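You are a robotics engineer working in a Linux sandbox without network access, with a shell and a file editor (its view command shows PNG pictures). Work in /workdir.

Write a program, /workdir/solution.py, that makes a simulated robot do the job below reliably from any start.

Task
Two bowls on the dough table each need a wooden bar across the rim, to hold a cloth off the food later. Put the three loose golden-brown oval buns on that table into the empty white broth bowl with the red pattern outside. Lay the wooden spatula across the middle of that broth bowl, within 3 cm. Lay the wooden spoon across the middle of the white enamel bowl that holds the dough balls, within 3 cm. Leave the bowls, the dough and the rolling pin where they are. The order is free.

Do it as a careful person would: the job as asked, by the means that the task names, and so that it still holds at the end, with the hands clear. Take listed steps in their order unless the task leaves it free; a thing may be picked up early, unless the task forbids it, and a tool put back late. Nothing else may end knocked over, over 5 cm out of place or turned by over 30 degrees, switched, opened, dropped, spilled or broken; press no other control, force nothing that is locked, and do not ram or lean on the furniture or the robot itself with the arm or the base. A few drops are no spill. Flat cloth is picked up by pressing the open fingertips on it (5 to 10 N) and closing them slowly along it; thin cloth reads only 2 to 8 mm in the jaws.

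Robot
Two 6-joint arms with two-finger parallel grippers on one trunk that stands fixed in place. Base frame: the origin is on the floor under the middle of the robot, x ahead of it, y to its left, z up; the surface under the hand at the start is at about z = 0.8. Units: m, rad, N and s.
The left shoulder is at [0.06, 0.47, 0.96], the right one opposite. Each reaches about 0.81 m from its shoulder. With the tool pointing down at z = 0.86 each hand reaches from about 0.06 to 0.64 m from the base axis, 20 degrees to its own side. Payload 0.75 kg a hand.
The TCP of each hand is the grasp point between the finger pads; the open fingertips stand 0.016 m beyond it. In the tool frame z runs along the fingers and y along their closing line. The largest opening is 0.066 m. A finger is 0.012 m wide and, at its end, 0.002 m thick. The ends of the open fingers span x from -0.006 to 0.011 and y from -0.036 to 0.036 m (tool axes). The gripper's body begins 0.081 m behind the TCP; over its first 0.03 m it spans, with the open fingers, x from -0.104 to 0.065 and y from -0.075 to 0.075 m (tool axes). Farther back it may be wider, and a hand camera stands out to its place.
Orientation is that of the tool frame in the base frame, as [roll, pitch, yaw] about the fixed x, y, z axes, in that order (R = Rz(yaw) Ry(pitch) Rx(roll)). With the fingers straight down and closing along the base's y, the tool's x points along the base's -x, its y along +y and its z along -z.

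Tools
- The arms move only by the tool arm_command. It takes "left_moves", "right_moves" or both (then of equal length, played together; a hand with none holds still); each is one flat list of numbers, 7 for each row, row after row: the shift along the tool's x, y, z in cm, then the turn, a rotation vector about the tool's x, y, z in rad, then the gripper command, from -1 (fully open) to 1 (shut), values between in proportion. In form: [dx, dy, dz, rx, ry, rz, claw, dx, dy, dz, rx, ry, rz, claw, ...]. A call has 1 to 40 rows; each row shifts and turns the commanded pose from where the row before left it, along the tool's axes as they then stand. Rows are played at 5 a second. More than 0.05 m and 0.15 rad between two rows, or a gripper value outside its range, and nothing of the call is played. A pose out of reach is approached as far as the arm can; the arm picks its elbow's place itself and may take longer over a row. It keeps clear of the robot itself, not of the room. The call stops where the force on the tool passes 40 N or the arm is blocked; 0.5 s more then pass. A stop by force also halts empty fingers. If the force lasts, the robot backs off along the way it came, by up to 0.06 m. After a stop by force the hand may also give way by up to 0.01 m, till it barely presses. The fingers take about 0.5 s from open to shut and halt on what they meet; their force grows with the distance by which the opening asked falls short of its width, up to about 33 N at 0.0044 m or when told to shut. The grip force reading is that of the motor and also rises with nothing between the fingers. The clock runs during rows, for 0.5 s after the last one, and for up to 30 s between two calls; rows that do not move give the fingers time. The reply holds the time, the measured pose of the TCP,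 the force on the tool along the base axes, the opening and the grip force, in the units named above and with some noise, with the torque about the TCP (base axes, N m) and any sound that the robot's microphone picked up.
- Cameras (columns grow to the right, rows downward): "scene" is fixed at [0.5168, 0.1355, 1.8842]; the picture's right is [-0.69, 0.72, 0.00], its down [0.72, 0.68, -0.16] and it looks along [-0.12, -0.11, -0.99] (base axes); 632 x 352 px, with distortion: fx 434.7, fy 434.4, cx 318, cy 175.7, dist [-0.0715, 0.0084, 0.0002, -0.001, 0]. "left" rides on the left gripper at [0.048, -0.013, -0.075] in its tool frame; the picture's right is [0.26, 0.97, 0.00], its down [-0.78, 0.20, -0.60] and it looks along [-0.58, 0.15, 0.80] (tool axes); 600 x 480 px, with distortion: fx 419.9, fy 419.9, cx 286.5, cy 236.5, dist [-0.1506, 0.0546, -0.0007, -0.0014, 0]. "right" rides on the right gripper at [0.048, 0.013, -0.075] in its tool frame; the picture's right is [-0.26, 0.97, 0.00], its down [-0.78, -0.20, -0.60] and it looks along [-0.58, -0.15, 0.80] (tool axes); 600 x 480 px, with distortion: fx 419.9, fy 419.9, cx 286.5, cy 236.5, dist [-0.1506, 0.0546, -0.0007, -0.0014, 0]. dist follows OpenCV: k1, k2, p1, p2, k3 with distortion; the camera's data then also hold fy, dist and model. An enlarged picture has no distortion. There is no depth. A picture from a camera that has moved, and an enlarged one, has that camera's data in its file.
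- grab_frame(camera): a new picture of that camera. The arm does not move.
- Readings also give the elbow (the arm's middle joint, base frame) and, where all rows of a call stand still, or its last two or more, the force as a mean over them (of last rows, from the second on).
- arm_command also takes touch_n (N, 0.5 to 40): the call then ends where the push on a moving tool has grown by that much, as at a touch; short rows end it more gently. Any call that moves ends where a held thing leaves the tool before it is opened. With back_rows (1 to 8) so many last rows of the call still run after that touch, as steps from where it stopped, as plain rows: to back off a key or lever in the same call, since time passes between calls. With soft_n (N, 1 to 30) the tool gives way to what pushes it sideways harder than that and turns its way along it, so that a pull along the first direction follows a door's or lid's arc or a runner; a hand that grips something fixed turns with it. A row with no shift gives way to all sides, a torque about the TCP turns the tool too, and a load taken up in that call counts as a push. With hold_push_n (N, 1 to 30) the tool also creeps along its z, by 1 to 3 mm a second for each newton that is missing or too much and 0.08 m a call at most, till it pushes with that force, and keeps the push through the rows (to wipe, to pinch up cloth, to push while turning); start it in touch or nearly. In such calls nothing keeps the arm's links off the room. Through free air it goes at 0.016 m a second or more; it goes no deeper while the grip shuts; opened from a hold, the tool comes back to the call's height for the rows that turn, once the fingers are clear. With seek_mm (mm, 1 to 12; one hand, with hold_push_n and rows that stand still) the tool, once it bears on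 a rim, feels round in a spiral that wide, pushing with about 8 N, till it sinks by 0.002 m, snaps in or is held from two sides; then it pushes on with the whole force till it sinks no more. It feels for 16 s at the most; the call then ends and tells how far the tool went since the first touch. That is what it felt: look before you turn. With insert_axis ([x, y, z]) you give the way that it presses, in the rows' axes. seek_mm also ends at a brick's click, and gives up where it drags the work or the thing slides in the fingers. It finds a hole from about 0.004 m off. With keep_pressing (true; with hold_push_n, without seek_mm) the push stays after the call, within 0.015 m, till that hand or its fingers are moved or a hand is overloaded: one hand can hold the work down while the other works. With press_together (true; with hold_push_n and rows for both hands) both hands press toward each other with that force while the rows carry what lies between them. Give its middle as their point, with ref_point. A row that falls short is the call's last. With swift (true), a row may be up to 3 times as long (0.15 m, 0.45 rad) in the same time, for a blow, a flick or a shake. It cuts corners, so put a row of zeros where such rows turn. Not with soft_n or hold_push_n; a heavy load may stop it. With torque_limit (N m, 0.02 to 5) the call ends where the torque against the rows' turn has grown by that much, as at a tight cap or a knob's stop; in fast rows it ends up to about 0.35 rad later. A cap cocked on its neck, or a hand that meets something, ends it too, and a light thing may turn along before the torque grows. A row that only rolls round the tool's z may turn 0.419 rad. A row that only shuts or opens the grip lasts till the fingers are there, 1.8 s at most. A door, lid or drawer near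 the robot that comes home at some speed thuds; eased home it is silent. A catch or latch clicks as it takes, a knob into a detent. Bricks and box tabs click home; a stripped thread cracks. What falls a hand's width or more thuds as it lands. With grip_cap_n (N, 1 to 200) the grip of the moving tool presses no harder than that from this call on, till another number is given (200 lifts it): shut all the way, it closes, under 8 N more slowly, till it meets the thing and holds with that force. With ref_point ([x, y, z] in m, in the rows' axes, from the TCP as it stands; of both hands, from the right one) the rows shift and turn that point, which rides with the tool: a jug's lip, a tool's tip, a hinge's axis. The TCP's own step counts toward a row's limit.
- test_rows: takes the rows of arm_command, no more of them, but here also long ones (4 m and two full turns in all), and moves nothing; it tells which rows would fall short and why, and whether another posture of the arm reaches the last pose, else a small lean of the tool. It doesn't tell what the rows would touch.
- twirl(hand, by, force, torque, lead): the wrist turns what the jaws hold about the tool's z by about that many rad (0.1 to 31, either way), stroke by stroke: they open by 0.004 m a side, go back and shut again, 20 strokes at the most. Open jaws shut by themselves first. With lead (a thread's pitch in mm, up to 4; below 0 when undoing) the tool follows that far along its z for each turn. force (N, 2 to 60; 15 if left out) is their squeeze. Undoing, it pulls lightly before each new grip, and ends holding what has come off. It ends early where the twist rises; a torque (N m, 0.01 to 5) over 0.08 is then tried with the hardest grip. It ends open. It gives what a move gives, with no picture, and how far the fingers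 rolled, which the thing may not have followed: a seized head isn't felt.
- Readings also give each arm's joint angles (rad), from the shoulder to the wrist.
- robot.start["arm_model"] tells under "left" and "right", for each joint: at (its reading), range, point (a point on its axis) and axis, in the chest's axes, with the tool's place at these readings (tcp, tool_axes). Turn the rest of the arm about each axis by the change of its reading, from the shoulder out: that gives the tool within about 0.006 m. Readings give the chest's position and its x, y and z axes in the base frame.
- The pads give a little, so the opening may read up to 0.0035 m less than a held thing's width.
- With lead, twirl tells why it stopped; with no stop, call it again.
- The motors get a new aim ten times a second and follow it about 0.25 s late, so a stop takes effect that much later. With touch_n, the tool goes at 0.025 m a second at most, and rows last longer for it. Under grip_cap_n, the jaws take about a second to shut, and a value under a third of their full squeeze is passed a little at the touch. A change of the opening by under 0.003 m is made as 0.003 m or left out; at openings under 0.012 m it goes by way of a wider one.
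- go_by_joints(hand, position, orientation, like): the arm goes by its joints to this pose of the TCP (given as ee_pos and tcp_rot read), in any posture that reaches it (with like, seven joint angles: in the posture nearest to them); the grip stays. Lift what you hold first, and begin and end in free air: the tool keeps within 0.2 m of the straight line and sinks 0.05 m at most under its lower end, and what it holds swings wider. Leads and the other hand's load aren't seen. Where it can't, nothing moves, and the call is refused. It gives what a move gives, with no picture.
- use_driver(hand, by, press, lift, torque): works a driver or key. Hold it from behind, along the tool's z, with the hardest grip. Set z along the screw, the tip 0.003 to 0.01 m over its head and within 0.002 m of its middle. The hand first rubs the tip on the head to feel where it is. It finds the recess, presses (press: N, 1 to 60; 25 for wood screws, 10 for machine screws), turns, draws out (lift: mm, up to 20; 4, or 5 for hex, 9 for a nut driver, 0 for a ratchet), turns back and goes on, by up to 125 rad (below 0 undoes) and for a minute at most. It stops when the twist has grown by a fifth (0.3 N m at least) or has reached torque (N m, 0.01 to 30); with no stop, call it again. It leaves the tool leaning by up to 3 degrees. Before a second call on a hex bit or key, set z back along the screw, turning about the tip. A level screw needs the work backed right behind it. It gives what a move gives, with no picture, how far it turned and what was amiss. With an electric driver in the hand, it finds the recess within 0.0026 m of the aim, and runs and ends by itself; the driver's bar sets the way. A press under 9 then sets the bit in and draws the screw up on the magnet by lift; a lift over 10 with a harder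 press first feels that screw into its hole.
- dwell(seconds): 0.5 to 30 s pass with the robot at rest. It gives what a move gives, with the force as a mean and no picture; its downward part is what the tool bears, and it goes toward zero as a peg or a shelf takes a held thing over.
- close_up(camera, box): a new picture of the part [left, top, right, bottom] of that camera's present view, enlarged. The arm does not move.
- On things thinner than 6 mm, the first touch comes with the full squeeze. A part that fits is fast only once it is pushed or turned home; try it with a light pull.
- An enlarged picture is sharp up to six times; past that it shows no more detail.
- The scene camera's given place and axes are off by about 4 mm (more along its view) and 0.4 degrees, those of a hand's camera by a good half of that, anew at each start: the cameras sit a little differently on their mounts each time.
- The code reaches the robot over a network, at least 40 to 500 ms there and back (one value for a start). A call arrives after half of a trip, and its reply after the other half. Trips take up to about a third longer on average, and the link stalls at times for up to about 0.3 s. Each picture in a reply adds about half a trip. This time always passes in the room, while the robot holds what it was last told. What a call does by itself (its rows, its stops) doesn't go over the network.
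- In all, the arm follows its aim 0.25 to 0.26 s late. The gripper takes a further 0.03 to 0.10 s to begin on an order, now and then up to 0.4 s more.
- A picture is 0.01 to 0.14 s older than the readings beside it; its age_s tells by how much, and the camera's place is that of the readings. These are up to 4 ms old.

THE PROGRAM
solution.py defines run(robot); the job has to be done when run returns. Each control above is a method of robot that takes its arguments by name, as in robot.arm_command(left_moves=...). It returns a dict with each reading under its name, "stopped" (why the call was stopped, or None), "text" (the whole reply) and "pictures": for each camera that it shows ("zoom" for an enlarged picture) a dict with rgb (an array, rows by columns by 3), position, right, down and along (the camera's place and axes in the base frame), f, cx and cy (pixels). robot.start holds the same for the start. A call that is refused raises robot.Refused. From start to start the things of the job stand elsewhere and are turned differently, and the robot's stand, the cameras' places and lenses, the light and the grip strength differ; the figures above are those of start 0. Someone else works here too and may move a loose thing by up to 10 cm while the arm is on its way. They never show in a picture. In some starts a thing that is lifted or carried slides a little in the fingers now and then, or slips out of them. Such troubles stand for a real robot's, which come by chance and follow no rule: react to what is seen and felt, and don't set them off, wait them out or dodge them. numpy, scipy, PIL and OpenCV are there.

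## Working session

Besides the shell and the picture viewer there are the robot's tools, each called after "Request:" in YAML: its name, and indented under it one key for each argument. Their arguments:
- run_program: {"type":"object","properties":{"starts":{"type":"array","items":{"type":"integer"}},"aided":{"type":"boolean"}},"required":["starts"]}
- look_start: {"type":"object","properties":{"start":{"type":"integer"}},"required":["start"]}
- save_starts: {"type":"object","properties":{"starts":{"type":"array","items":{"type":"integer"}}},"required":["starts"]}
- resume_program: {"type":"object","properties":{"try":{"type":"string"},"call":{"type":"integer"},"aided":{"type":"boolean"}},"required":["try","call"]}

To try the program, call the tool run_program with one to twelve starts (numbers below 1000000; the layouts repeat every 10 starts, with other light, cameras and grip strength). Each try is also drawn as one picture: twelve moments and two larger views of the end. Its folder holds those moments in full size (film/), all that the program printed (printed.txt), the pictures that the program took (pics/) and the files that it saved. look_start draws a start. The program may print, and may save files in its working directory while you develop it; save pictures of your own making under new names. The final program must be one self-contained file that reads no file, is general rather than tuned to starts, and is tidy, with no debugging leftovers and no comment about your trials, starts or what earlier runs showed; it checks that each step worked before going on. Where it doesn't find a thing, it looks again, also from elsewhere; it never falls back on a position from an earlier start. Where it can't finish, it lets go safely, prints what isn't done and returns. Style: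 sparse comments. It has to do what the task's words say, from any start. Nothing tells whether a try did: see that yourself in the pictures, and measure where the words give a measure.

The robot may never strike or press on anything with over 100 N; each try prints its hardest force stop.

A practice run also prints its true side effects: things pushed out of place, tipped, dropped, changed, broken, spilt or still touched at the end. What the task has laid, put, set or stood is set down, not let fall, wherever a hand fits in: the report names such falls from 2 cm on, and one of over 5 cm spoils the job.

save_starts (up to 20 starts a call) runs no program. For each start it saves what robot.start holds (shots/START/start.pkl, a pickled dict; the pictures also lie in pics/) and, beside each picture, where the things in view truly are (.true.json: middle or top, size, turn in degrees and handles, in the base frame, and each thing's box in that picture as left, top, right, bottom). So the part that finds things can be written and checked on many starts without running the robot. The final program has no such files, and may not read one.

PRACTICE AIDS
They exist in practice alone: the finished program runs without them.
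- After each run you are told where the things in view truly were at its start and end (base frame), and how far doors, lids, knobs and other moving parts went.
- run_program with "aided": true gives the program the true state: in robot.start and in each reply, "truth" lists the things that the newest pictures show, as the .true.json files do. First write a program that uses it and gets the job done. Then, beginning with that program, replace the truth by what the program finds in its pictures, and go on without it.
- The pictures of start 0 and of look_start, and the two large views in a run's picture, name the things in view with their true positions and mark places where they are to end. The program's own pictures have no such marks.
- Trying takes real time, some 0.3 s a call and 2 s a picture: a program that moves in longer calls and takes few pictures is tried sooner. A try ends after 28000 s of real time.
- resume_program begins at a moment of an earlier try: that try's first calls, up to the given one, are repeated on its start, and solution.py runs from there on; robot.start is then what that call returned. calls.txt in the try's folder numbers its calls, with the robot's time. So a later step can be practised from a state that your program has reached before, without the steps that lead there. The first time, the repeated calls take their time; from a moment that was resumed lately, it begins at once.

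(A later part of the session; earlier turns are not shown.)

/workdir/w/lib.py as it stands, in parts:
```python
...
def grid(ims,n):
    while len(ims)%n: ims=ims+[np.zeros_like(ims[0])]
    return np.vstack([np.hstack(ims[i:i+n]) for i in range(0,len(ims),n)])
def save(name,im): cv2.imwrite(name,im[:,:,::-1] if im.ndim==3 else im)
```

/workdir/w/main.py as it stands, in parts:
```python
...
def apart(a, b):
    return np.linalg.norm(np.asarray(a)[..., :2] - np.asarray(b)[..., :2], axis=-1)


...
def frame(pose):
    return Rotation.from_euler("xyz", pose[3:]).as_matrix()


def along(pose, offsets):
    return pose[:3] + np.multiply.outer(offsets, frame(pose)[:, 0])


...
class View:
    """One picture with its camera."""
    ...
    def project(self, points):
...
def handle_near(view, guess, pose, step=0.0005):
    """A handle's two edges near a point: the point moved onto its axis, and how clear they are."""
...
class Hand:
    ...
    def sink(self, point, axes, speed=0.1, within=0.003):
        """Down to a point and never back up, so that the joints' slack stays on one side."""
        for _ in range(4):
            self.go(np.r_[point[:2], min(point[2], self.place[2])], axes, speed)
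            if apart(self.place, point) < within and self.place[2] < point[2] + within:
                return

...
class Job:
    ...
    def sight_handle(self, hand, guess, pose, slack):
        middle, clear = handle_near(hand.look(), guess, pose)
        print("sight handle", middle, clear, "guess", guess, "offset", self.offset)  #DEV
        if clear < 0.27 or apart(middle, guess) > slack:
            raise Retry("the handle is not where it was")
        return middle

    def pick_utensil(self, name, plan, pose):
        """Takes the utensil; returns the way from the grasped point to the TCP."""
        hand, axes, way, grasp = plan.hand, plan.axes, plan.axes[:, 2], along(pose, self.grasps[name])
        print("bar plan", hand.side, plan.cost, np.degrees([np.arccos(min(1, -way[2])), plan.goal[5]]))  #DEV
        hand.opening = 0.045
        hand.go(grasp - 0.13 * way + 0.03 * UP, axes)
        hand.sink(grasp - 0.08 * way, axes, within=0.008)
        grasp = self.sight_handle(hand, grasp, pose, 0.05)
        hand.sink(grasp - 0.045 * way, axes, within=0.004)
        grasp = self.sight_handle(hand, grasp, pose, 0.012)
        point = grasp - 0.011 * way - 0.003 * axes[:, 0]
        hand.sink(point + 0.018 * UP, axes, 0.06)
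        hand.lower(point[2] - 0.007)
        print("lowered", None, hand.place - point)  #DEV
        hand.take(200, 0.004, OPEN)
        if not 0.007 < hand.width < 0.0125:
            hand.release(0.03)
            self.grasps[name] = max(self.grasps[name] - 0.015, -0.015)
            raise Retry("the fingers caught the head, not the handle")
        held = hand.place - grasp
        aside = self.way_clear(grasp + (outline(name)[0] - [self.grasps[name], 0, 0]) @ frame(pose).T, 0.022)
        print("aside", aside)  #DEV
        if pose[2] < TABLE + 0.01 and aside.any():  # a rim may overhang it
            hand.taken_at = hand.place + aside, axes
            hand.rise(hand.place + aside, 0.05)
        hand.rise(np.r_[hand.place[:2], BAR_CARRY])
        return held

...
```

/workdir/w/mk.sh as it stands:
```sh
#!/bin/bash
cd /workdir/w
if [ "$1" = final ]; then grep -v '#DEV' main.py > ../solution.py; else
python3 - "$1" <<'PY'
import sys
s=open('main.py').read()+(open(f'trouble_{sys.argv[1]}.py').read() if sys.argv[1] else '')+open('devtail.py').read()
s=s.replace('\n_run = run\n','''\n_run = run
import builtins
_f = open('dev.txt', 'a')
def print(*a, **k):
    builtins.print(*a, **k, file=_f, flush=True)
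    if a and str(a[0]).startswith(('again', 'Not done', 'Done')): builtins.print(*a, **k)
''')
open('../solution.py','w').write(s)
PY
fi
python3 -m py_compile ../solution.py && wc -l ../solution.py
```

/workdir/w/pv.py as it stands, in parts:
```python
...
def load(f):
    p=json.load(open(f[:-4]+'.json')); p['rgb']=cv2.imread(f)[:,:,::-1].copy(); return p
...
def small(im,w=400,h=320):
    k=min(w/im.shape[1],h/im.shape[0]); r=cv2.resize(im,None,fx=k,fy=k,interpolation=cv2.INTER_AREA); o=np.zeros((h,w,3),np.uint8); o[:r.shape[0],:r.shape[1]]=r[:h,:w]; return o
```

```bash
cd /workdir/runs/031_start1113; ls; sed -n '205,250p' calls.txt | cut -c1-200; ls pics | grep png | tr '\n' ' '
```

```text
calls.txt
film
film.png
pics
printed.txt
solution.py
205 235.3 s arm_command
206 238.3 s arm_command
207 238.3 s grab_frame
208 240.9 s close_up
209 241.2 s close_up
210 244.4 s arm_command
211 246.4 s arm_command
212 246.5 s grab_frame
213 247.9 s arm_command
214 247.9 s grab_frame
215 250.2 s arm_command
216 253.2 s arm_command
217 253.2 s grab_frame
218 255.9 s close_up
219 256.2 s close_up
220 259.4 s arm_command
221 261.2 s arm_command
222 261.3 s grab_frame
223 262.8 s arm_command
224 262.9 s grab_frame
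225 265.1 s arm_command
226 268.2 s arm_command
227 268.2 s grab_frame
228 271.0 s close_up
229 271.2 s close_up
230 274.4 s arm_command
231 276.0 s arm_command
232 276.1 s grab_frame
233 277.5 s arm_command
234 278.3 s arm_command
235 278.4 s grab_frame
236 280.6 s arm_command
237 283.6 s arm_command
238 283.6 s grab_frame
239 286.1 s close_up
240 286.4 s close_up
241 289.6 s arm_command
242 291.4 s arm_command
243 291.4 s grab_frame
244 292.8 s arm_command
245 292.9 s grab_frame
246 295.1 s arm_command
247 298.1 s arm_command
248 298.1 s grab_frame
249 300.6 s close_up
250 300.9 s close_up
000_left.png 000_right.png 000_scene.png 004_scene.png 005_zoom.png 006_zoom.png 007_scene.png 008_zoom.png 009_zoom.png 014_left.png 016_left.png 031_zoom.png 064_scene.png 065_zoom.png 066_zoom.png 071_left.png 073_left.png 086_zoom.png 111_scene.png 112_zoom.png 113_zoom.png 116_left.png 119_left.png 133_zoom.png 156_scene.png 157_zoom.png 158_scene.png 159_zoom.png 160_zoom.png 164_left.png 166_left.png 183_zoom.png 205_scene.png 206_zoom.png 207_zoom.png 210_right.png 214_scene.png 215_zoom.png 216_zoom.png 219_right.png 222_right.png 226_scene.png 227_zoom.png 228_zoom.png 231_right.png 234_right.png 238_scene.png 239_zoom.png 240_zoom.png 243_right.png 245_right.png 249_scene.png 250_zoom.png 251_zoom.png 254_right.png 256_right.png 260_scene.png 261_zoom.png 262_zoom.png 265_right.png 268_right.png 272_scene.png 273_zoom.png 274_zoom.png 277_right.png 279_right.png 282_scene.png 283_zoom.png 284_zoom.png 287_right.png 289_right.png 292_scene.png 293_zoom.png 294_zoom.png 297_right.png 299_right.png 302_scene.png 303_zoom.png 304_zoom.png 307_right.png 310_right.png 313_scene.png 314_zoom.png 315_zoom.png 318_right.png 320_right.png 323_scene.png 324_zoom.png 325_zoom.png 
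```

```bash
cd /workdir/w; cat devtail.py; ./mk.sh
```

```text
_run = run
class _Log:
    def __init__(s, robot):
        s.r, s.start, s.Refused, s.n = robot, robot.start, robot.Refused, 0
        s.last = {}
    def __getattr__(s, name):
        def call(**k):
            r = getattr(s.r, name)(**k); s.n += 1
            if name == 'arm_command':
                for h in ('left', 'right'):
                    if h + '_moves' in k:
                        m = np.reshape(k[h + '_moves'], (-1, 7))
                        print(f"  #{s.n} t={r['t']} {h[0]} n={len(m)} d={np.linalg.norm(m[:, :3].sum(0)) * 10:.0f}", np.array(r[h + '_ee_pos']), 'F', r[h + '_contact_force'],
                              'w', r[h + '_grip_width'], r[h + '_grip_force'], {a: b for a, b in k.items() if 'moves' not in a} or '', r['stopped'] or '',
                              *[l for l in r['text'].split('\n') if 'sound' in l or 'hear' in l or 'short' in l])
            else:
                print(f"  #{s.n} {name} {k.get('camera', '')}")
            for i, t in enumerate(r.get('truth', [])):
                if t['name'] in ('baursak', 'wooden spoon', 'wooden spatula', 'broth bowl', 'enamel bowl') and name != 'arm_command':
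                    key = (t['name'], tuple(t['centre']))
                    if key not in s.last:
                        s.last[key] = 1
                        print('      TRUTH', t['name'], t['centre'], t.get('yaw'), 'tilt', t.get('tilt'), t.get('foot_top_z'))
            return r
        return call
def run(robot):
    np.set_printoptions(precision=4, suppress=True, linewidth=250, legacy='1.25')
    _run(_Log(robot))
930 ../solution.py
```

Request:
run_program:
  starts: [1113]

```text
start 1113: the program ran to its end; ended at 230 s after 201 calls; force stops 0; side effects: none; picture: runs/032_start1113/film.png
truly, at the start (base frame, m): baursak middle [0.389, 0.261, 0.814], turned 155.0 degrees; broth bowl middle [0.54, 0.21, 0.836], turned 7.0 degrees; baursak middle [0.355, 0.03, 0.814], turned 6.0 degrees; baursak middle [0.403, 0.139, 0.814], turned 35.0 degrees; wooden spoon middle [0.45, -0.283, 0.808], turned 180.0 degrees; enamel bowl middle [0.58, -0.01, 0.835], turned 90.0 degrees; wooden spatula middle [0.486, 0.455, 0.806], turned -180.0 degrees; chilled dough ball middle [0.537, -0.035, 0.821], turned 90.0 degrees; rolling pin middle [0.675, 0.29, 0.824], turned -90.0 degrees; chilled dough ball middle [0.58, 0.025, 0.82], turned 90.0 degrees; chilled dough ball middle [0.623, -0.035, 0.822], turned 90.0 degrees
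truly, at the end (base frame, m): baursak middle [0.543, 0.193, 0.822], turned 129.0 degrees; broth bowl middle [0.535, 0.21, 0.836], turned 4.0 degrees; baursak middle [0.551, 0.232, 0.831], turned 67.0 degrees; baursak middle [0.512, 0.223, 0.825], turned 5.0 degrees; wooden spoon middle [0.582, -0.008, 0.878], turned -140.0 degrees; enamel bowl middle [0.58, -0.01, 0.835], turned 90.0 degrees; wooden spatula middle [0.544, 0.204, 0.877], turned 179.0 degrees
truly, parts that move: rusk mill crank turns from 0 (shut) to 360 (open) degrees: 0 at the start, 0 to 0 on the way, 0 at the end; wafer iron switch turns from -12 (shut) to 12 (open) degrees: -12 at the start, -12 to -12 on the way, -12 at the end; dough roller crank turns from 0 (shut) to 360 (open) degrees: -0 at the start, -0 to -0 on the way, -0 at the end
Done.
```

```bash
cd /workdir/runs/032_start1113; grep -n -E "sight|bar |bar plan|lowered|held|again" dev.txt | cut -c1-250
```

```text
23:sight bun [0.3823 0.2672 0.8189] 1.0124254041616472 145.99424839289776 guess [0.3945 0.2619 0.8145] offset [0. 0. 0.]
27:sight bun [0.3848 0.2684 0.8172] 0.9859332706611592 144.7774007325143 guess [0.3823 0.2672 0.8145] offset [0. 0. 0.]
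62:lowered None [ 0.0017  0.0008 -0.0021]
79:sight bun [0.4037 0.137  0.8198] 1.0224954407211173 -145.40010650280755 guess [0.407  0.1397 0.8145] offset [-0.0097  0.0064  0.    ]
82:sight bun [0.4071 0.1378 0.8183] 1.0052158567468283 -145.1540634132797 guess [0.4037 0.137  0.8145] offset [-0.0097  0.0064  0.    ]
111:lowered None [-0.0004  0.0001 -0.0033]
128:sight bun [0.3584 0.0354 0.8126] 0.9339802361635875 -172.25720381069067 guess [0.3587 0.0326 0.8145] offset [-0.0097  0.0054  0.    ]
131:sight bun [0.3617 0.0353 0.8112] 0.8880497956201479 -171.23058163590622 guess [0.3584 0.0354 0.8145] offset [-0.0097  0.0054  0.    ]
154:lowered None [-0.0002  0.0002  0.0166]
173:bar spatula [0.4911 0.4541 0.806  0.     0.     3.1394]
174:bar plan left 0.0006666666666667708 [   0. -180.]
178:sight handle [0.4632 0.4456 0.806 ] 0.68398327 guess [0.4631 0.4541 0.806 ] offset [-0.0097  0.0064  0.    ]
181:sight handle [0.4632 0.4481 0.806 ] 0.7154889 guess [0.4632 0.4456 0.806 ] offset [-0.0097  0.0064  0.    ]
192:lowered None [-0.0004 -0.0005  0.0002]
201:held spatula expected [ 0.5446  0.2093  0.9053 -3.1416] near [ 0.5426  0.2136 -3.1438] 0.6736901 far [ 0.5426  0.2136 -3.1438] 0.6736901
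216:lowered True [ 0.003  -0.0023 -0.0032]
229:bar spoon [ 0.4502 -0.2781  0.806   0.      0.      3.1394]
230:bar plan right 1.1517398418008216 [  40. -140.]
234:sight handle [ 0.4323 -0.312   0.806 ] 0.61181206 guess [ 0.4342 -0.2781  0.806 ] offset [-0.0097  0.0064  0.    ]
237:sight handle [ 0.4325 -0.3063  0.806 ] 0.6771722 guess [ 0.4323 -0.312   0.806 ] offset [-0.0097  0.0064  0.    ]
245:lowered None [0.002  0.0023 0.007 ]
253:held spoon expected [ 0.5836 -0.0047  0.9046 -2.4435] near [ 0.5926  0.0355 -2.4546] 0.8099826 far [ 0.5926  0.0355 -2.4546] 0.8099826
261:lowered True [ 0.0002  0.0018 -0.0018]
```

```bash
cd /workdir/w; cat > dg1.py <<'EOF'
from pv import *
run='031_start1113'
off=np.array([-0.0097,0.0064,0])
pose=np.array([0.46,-0.347,0.806,0,0,np.radians(-172)])
g=M.along(pose,0.016)
ims=[]
for a,b in [(219,222),(231,234),(243,245),(254,256),(265,268)]:
    guess=g
    for n in (a,b):
        p=load(f'/workdir/runs/{run}/pics/{n}_right.png'); v=M.View(p,off)
        m,c=M.handle_near(v,guess,pose)
        print(n,'eye',v.eye,'guess',guess,'found',m,round(float(c),2),'shift',round(float(M.apart(m,guess)),4))
        im=p['rgb'].copy()
        for s in np.linspace(-0.06,0.02,9):
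            for q,col in ((guess,(0,0,255)),(m,(255,0,0))):
                u=v.project(q+s*M.frame(pose)[:,0]); cv2.circle(im,tuple(int(x) for x in u),3,col,-1)
        ims.append(small(im,450,360))
        guess=m
save('/workdir/w/dg1.png',grid(ims[:8],4)) if False else cv2.imwrite('/workdir/w/dg1.png',np.vstack([np.hstack(ims[:4]),np.hstack(ims[4:8])])[:,:,::-1])
EOF
python3 dg1.py
```

```text
219 eye [ 0.3047 -0.3573  0.8927] guess [ 0.4442 -0.3492  0.806 ] found [ 0.4473 -0.3856  0.806 ] 0.62 shift 0.0365
222 eye [ 0.3315 -0.3896  0.8663] guess [ 0.4473 -0.3856  0.806 ] found [ 0.446  -0.3727  0.806 ] 0.56 shift 0.013
231 eye [ 0.3057 -0.3576  0.8927] guess [ 0.4442 -0.3492  0.806 ] found [ 0.4474 -0.3858  0.806 ] 0.64 shift 0.0368
234 eye [ 0.3324 -0.3902  0.8667] guess [ 0.4474 -0.3858  0.806 ] found [ 0.4457 -0.3724  0.806 ] 0.53 shift 0.0135
243 eye [ 0.3032 -0.354   0.8917] guess [ 0.4442 -0.3492  0.806 ] found [ 0.4474 -0.3861  0.806 ] 0.62 shift 0.037
245 eye [ 0.3297 -0.3921  0.8654] guess [ 0.4474 -0.3861  0.806 ] found [ 0.4457 -0.3722  0.806 ] 0.52 shift 0.014
254 eye [ 0.304  -0.3565  0.8933] guess [ 0.4442 -0.3492  0.806 ] found [ 0.4474 -0.3858  0.806 ] 0.63 shift 0.0368
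256 eye [ 0.3302 -0.39    0.8661] guess [ 0.4474 -0.3858  0.806 ] found [ 0.4457 -0.3724  0.806 ] 0.53 shift 0.0135
265 eye [ 0.304  -0.355   0.8953] guess [ 0.4442 -0.3492  0.806 ] found [ 0.4474 -0.3863  0.806 ] 0.62 shift 0.0373
268 eye [ 0.3333 -0.3907  0.8646] guess [ 0.4474 -0.3863  0.806 ] found [ 0.4459 -0.3717  0.806 ] 0.52 shift 0.0147
```

View /workdir/w/dg1.png

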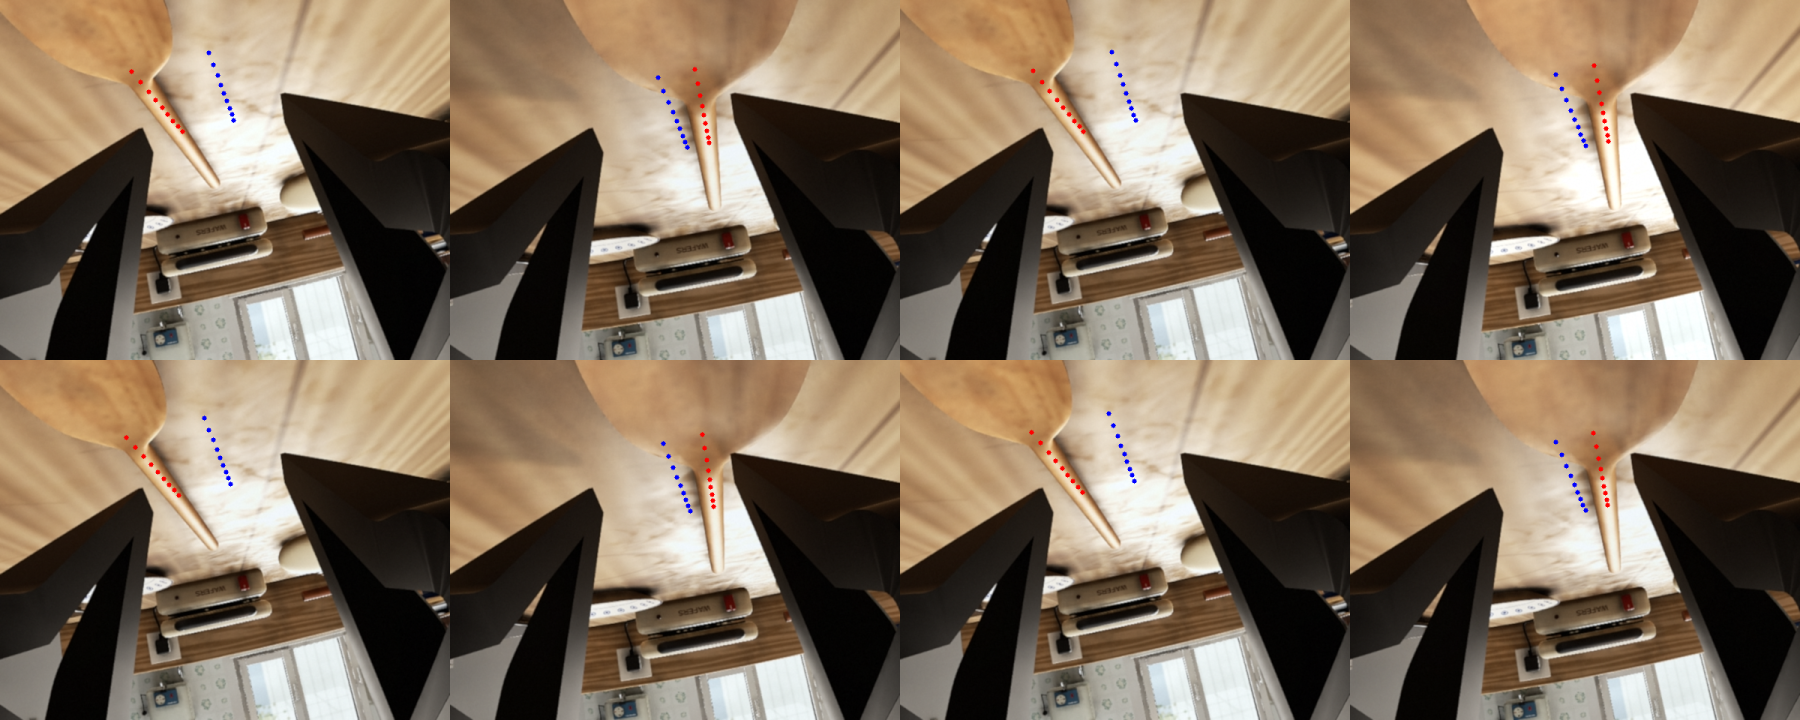

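```bash
cd /workdir/w; cat > st32.py <<'EOF'
import glob,re,numpy as np
def vec(s): return np.array([float(x) for x in re.findall(r'-?\d+\.?\d*(?:e-?\d+)?',s)])
R={'bun':[[],[]],'handle':[[],[]]}
for f in sorted(glob.glob('/workdir/runs/0[123]*/dev.txt')):
    k=0
    for l in open(f):
        if l.startswith(('bun plan','bar plan')): k=0
        m=re.match(r'sight (bun|handle) \[(.*?)\].*guess \[(.*?)\]',l)
        if m and k<2:
            a,b=vec(m[2]),vec(m[3]); R[m[1]][k].append((np.linalg.norm((a-b)[:2]),f.split('/')[-2])); k+=1
for n in R:
    for k in (0,1):
        d=sorted(R[n][k],reverse=True); x=np.array([a for a,_ in d])
        print(n,k,len(d),np.round(np.percentile(x,[50,90,97]),4),[(round(a,4),b) for a,b in d[:12]])
EOF
python3 st32.py
```

```text
bun 0 166 [0.0049 0.0146 0.0653] [(np.float64(0.1931), '011_start42'), (np.float64(0.0671), '011_start46'), (np.float64(0.0665), '011_start46'), (np.float64(0.0659), '011_start46'), (np.float64(0.0657), '011_start46'), (np.float64(0.0653), '011_start46'), (np.float64(0.0229), '025_start534'), (np.float64(0.0228), '013_start206'), (np.float64(0.0226), '010_start23'), (np.float64(0.0197), '015_start315'), (np.float64(0.0189), '020_start427'), (np.float64(0.0168), '010_start27')]
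bun 1 160 [0.0018 0.0033 0.0041] [(np.float64(0.0176), '013_start206'), (np.float64(0.0069), '011_start42'), (np.float64(0.0059), '013_start207'), (np.float64(0.0053), '020_start422'), (np.float64(0.005), '012_start59'), (np.float64(0.0038), '013_start206'), (np.float64(0.0038), '010_start23'), (np.float64(0.0036), '013_start208'), (np.float64(0.0036), '010_start23'), (np.float64(0.0035), '020_start423'), (np.float64(0.0035), '032_start1113'), (np.float64(0.0035), '020_start423')]
handle 0 151 [0.006  0.0213 0.0305] [(np.float64(0.0555), '011_start45'), (np.float64(0.034), '032_start1113'), (np.float64(0.031), '020_start428'), (np.float64(0.031), '010_start23'), (np.float64(0.0305), '029_start1013'), (np.float64(0.0305), '028_start1013'), (np.float64(0.0302), '027_start1013'), (np.float64(0.03), '028_start1013'), (np.float64(0.0297), '020_start429'), (np.float64(0.026), '025_start533'), (np.float64(0.0253), '025_start533'), (np.float64(0.0252), '013_start203')]
handle 1 143 [0.0013 0.0059 0.029 ] [(np.float64(0.0535), '025_start532'), (np.float64(0.0515), '012_start59'), (np.float64(0.0502), '025_start530'), (np.float64(0.0296), '020_start428'), (np.float64(0.0295), '020_start429'), (np.float64(0.0276), '013_start200'), (np.float64(0.0275), '020_start425'), (np.float64(0.0275), '020_start423'), (np.float64(0.0275), '013_start204'), (np.float64(0.0269), '010_start39'), (np.float64(0.026), '011_start46'), (np.float64(0.0067), '027_start1013')]
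```

```bash
cd /workdir/w; python3 - <<'EOF'
s=open('main.py').read()
old='''        hand.sink(grasp - 0.08 * way, axes, within=0.008)
        grasp = self.sight_handle(hand, grasp, pose, 0.05)
        hand.sink(grasp - 0.045 * way, axes, within=0.004)
        grasp = self.sight_handle(hand, grasp, pose, 0.012)
'''
new='''        for slack in (0.055, 0.025):
            hand.sink(grasp - 0.08 * way, axes, within=0.008)
            guess, grasp = grasp, self.sight_handle(hand, grasp, pose, slack)
            if apart(guess, grasp) < 0.015:  # a look from farther aside is less sure
                break
        hand.sink(grasp - 0.045 * way, axes, within=0.004)
        grasp = self.sight_handle(hand, grasp, pose, 0.016)
'''
assert old in s
open('main.py','w').write(s.replace(old,new))
EOF
./mk.sh; sed -n '196,206p' ../runs/031_start1113/calls.txt
```

```text
933 ../solution.py
196 222.5 s grab_frame
197 225.5 s close_up
198 225.8 s close_up
199 229.0 s arm_command
200 230.8 s arm_command
201 230.8 s grab_frame
202 232.2 s arm_command
203 233.0 s arm_command
204 233.1 s grab_frame
205 235.3 s arm_command
206 238.3 s arm_command
```

Request:
resume_program:
  try: "031_start1113"
  call: 216

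```text
start 1113: the program ran to its end; ended at 302 s after 41 calls; force stops 0; side effects: none; picture: runs/033_start1113/film.png
truly, at the start (base frame, m): baursak middle [0.389, 0.261, 0.814], turned 155.0 degrees; broth bowl middle [0.54, 0.21, 0.836], turned 7.0 degrees; baursak middle [0.355, 0.03, 0.814], turned 6.0 degrees; baursak middle [0.403, 0.139, 0.814], turned 35.0 degrees; wooden spoon middle [0.45, -0.283, 0.808], turned 180.0 degrees; enamel bowl middle [0.58, -0.01, 0.835], turned 90.0 degrees; wooden spatula middle [0.486, 0.455, 0.806], turned -180.0 degrees; chilled dough ball middle [0.537, -0.035, 0.821], turned 90.0 degrees; rolling pin middle [0.675, 0.29, 0.824], turned -90.0 degrees; chilled dough ball middle [0.58, 0.025, 0.82], turned 90.0 degrees; chilled dough ball middle [0.623, -0.035, 0.822], turned 90.0 degrees
truly, at the end (base frame, m): baursak middle [0.537, 0.194, 0.822], turned 136.0 degrees; broth bowl middle [0.53, 0.208, 0.836], turned 1.0 degrees; baursak middle [0.543, 0.232, 0.832], turned 65.0 degrees; baursak middle [0.503, 0.224, 0.831], turned -30.0 degrees; wooden spoon middle [0.58, -0.011, 0.878], turned -140.0 degrees; enamel bowl middle [0.58, -0.01, 0.835], turned 90.0 degrees; wooden spatula middle [0.539, 0.203, 0.877], turned 179.0 degrees
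truly, parts that move: rusk mill crank turns from 0 (shut) to 360 (open) degrees: 0 at the start, 0 to 0 on the way, 0 at the end; wafer iron switch turns from -12 (shut) to 12 (open) degrees: -12 at the start, -12 to -12 on the way, -12 at the end; dough roller crank turns from 0 (shut) to 360 (open) degrees: -0 at the start, -0 to -0 on the way, -0 at the end
Done.
```

```bash
cd /workdir/runs/033_start1113; grep -v "^  #.*grab_frame" dev.txt | sed -n '1,200p' | cut -c1-220 | tail -50; diff /workdir/w/main.py /workdir/w/main_v16.py
```

```text
filling 3.6358284644792165
bowl broth bowl [0.5327 0.2087 0.873 ] 0.8970308
bowl enamel bowl [ 0.58   -0.0077  0.87  ] 0.98527265
buns
  #9 close_up scene
find [0.53   0.218  0.83   3.1416] {'spatula': (array([0.5435, 0.204 , 0.879 , 0.    , 3.126 ]), 0.87), 'spoon': (array([0.54  , 0.2032, 0.879 , 0.    , 3.1371]), 0.67)}
  #10 close_up scene
find [ 0.464  -0.34    0.83    3.2725] {'spatula': (array([ 0.4606, -0.3485,  0.806 ,  0.    ,  3.3036]), 0.6), 'spoon': (array([ 0.4591, -0.3473,  0.806 ,  0.    ,  3.2792]), 0.98)}
bar spoon [ 0.4591 -0.3473  0.806   0.      0.      3.2792]
bar plan right 1.1098032669642826 [  40. -140.]
  #11 t=265.8 r n=13 d=266 [ 0.3591 -0.3585  0.9375] F [-1.8, 1.8, 6.9] w 0.0451 0.1  
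  #12 t=267.8 r n=6 d=78 [ 0.3926 -0.359   0.865 ] F [-1.3, 0.1, 2.3] w 0.0451 0.0  
sight handle [ 0.4455 -0.3767  0.806 ] 0.71490544 guess [ 0.4432 -0.3495  0.806 ] offset [0. 0. 0.]
  #14 t=269.1 r n=2 d=25 [ 0.3924 -0.3839  0.8578] F [10.2, 7.6, -5.0] w 0.0451 0.1  
sight handle [ 0.4451 -0.3722  0.806 ] 0.6951633 guess [ 0.4455 -0.3767  0.806 ] offset [0. 0. 0.]
  #16 t=270.3 r n=2 d=31 [ 0.413  -0.3768  0.8463] F [-9.0, -3.8, 4.7] w 0.0451 0.0  
  #17 t=271.1 r n=1 d=7 [ 0.4177 -0.3752  0.8406] F [-10.0, -3.8, 4.4] w 0.0451 0.1  
sight handle [ 0.4446 -0.3677  0.806 ] 0.670758 guess [ 0.4451 -0.3722  0.806 ] offset [0. 0. 0.]
  #19 t=272.4 r n=3 d=24 [ 0.44  -0.369  0.836] F [-9.6, -2.4, 1.7] w 0.0451 0.1  
  #20 t=273.2 r n=1 d=3 [ 0.4401 -0.368   0.8322] F [-7.8, -1.8, 5.8] w 0.0451 0.0  
  #21 t=274.0 r n=1 d=4 [ 0.4411 -0.3683  0.8281] F [-8.9, -1.9, 6.4] w 0.0451 0.0  
  #22 t=274.7 r n=1 d=4 [ 0.4422 -0.3683  0.8259] F [-14.0, -4.6, 13.4] w 0.0451 0.1  
  #23 t=275.5 r n=1 d=3 [ 0.4422 -0.3685  0.8257] F [-10.1, -3.4, 3.2] w 0.0448 0.0  
lowered None [ 0.0023 -0.0001  0.0093]
  #24 t=277.3 r n=5 d=0 [ 0.4427 -0.3678  0.8262] F [-3.8, -4.1, 3.4] w 0.0097 32.4 {'grip_cap_n': 200} 
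aside [0. 0. 0.]
  #25 t=279.6 r n=9 d=124 [ 0.4404 -0.3692  0.9355] F [1.0, 0.2, -9.9] w 0.0097 33.2  
  #26 t=284.4 r n=21 d=370 [ 0.5721 -0.0193  0.9468] F [-19.4, -17.3, -3.6] w 0.0097 32.5  
  #27 t=285.4 r n=2 d=23 [ 0.5701 -0.0162  0.9286] F [2.4, 2.8, 5.5] w 0.0097 33.0  
  #28 t=286.1 r n=1 d=5 [ 0.5666 -0.0165  0.9197] F [5.8, 4.0, 3.0] w 0.0097 33.2  
  #29 close_up scene
bowl check [ 0.5817 -0.0077  0.87  ] 0.87660104 old [ 0.5807 -0.0067  0.87  ] 0.8753393
held spoon expected [ 0.5804 -0.0051  0.8995 -2.4435] near [ 0.5943  0.0235 -2.4412] 0.80116194 far [ 0.5943  0.0235 -2.4412] 0.80116194
  #30 t=288.6 r n=4 d=32 [ 0.5528 -0.0456  0.8926] F [18.7, 16.8, -3.0] w 0.0097 33.4  
  #31 t=289.4 r n=1 d=3 [ 0.5534 -0.0451  0.8931] F [15.7, 14.4, -2.2] w 0.0097 33.0  
  #32 t=290.2 r n=1 d=3 [ 0.5527 -0.0458  0.8903] F [15.7, 15.5, -2.4] w 0.0097 32.7  
  #33 t=290.9 r n=1 d=3 [ 0.5529 -0.0457  0.8906] F [11.2, 9.3, -3.2] w 0.0097 32.8  
  #34 t=291.7 r n=1 d=3 [ 0.5529 -0.0457  0.8907] F [13.7, 12.9, -4.9] w 0.0097 34.0  
lowered True [-0.0017  0.     -0.0055]
  #36 t=294.0 r n=3 d=0 [ 0.5532 -0.0465  0.8909] F [-0.5, -0.7, 0.2] w 0.0375 0.1  
  #37 t=295.8 r n=6 d=90 [ 0.5527 -0.0468  0.9743] F [1.6, 2.0, -7.3] w 0.0375 0.1  
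  #38 t=299.7 r n=17 d=491 [ 0.1292 -0.3     1.0642] F [5.4, 8.2, 5.1] w 0.0656 0.0  
bowl broth bowl [0.5327 0.2087 0.873 ] 0.8975391
bowl enamel bowl [ 0.58   -0.0077  0.87  ] 0.90034384
buns
  #40 close_up scene
find [ 0.581  -0.004   0.83    3.8397] {'spatula': (array([ 0.5827, -0.0091,  0.876 ,  0.    ,  3.8531]), 0.7), 'spoon': (array([ 0.5809, -0.0098,  0.876 ,  0.    ,  3.8353]), 1.0)}
  #41 close_up scene
find [0.53   0.215  0.83   3.1416] {'spatula': (array([0.5432, 0.2037, 0.879 , 0.    , 3.126 ]), 0.86), 'spoon': (array([0.5391, 0.2032, 0.879 , 0.    , 3.1305]), 0.66)}
Done.
802,806c802,803
<         for slack in (0.055, 0.025):
<             hand.sink(grasp - 0.08 * way, axes, within=0.008)
<             guess, grasp = grasp, self.sight_handle(hand, grasp, pose, slack)
<             if apart(guess, grasp) < 0.015:  # a look from farther aside is less sure
<                 break
---
>         hand.sink(grasp - 0.08 * way, axes, within=0.008)
>         grasp = self.sight_handle(hand, grasp, pose, 0.05)
808c805
<         grasp = self.sight_handle(hand, grasp, pose, 0.016)
---
>         grasp = self.sight_handle(hand, grasp, pose, 0.012)
```

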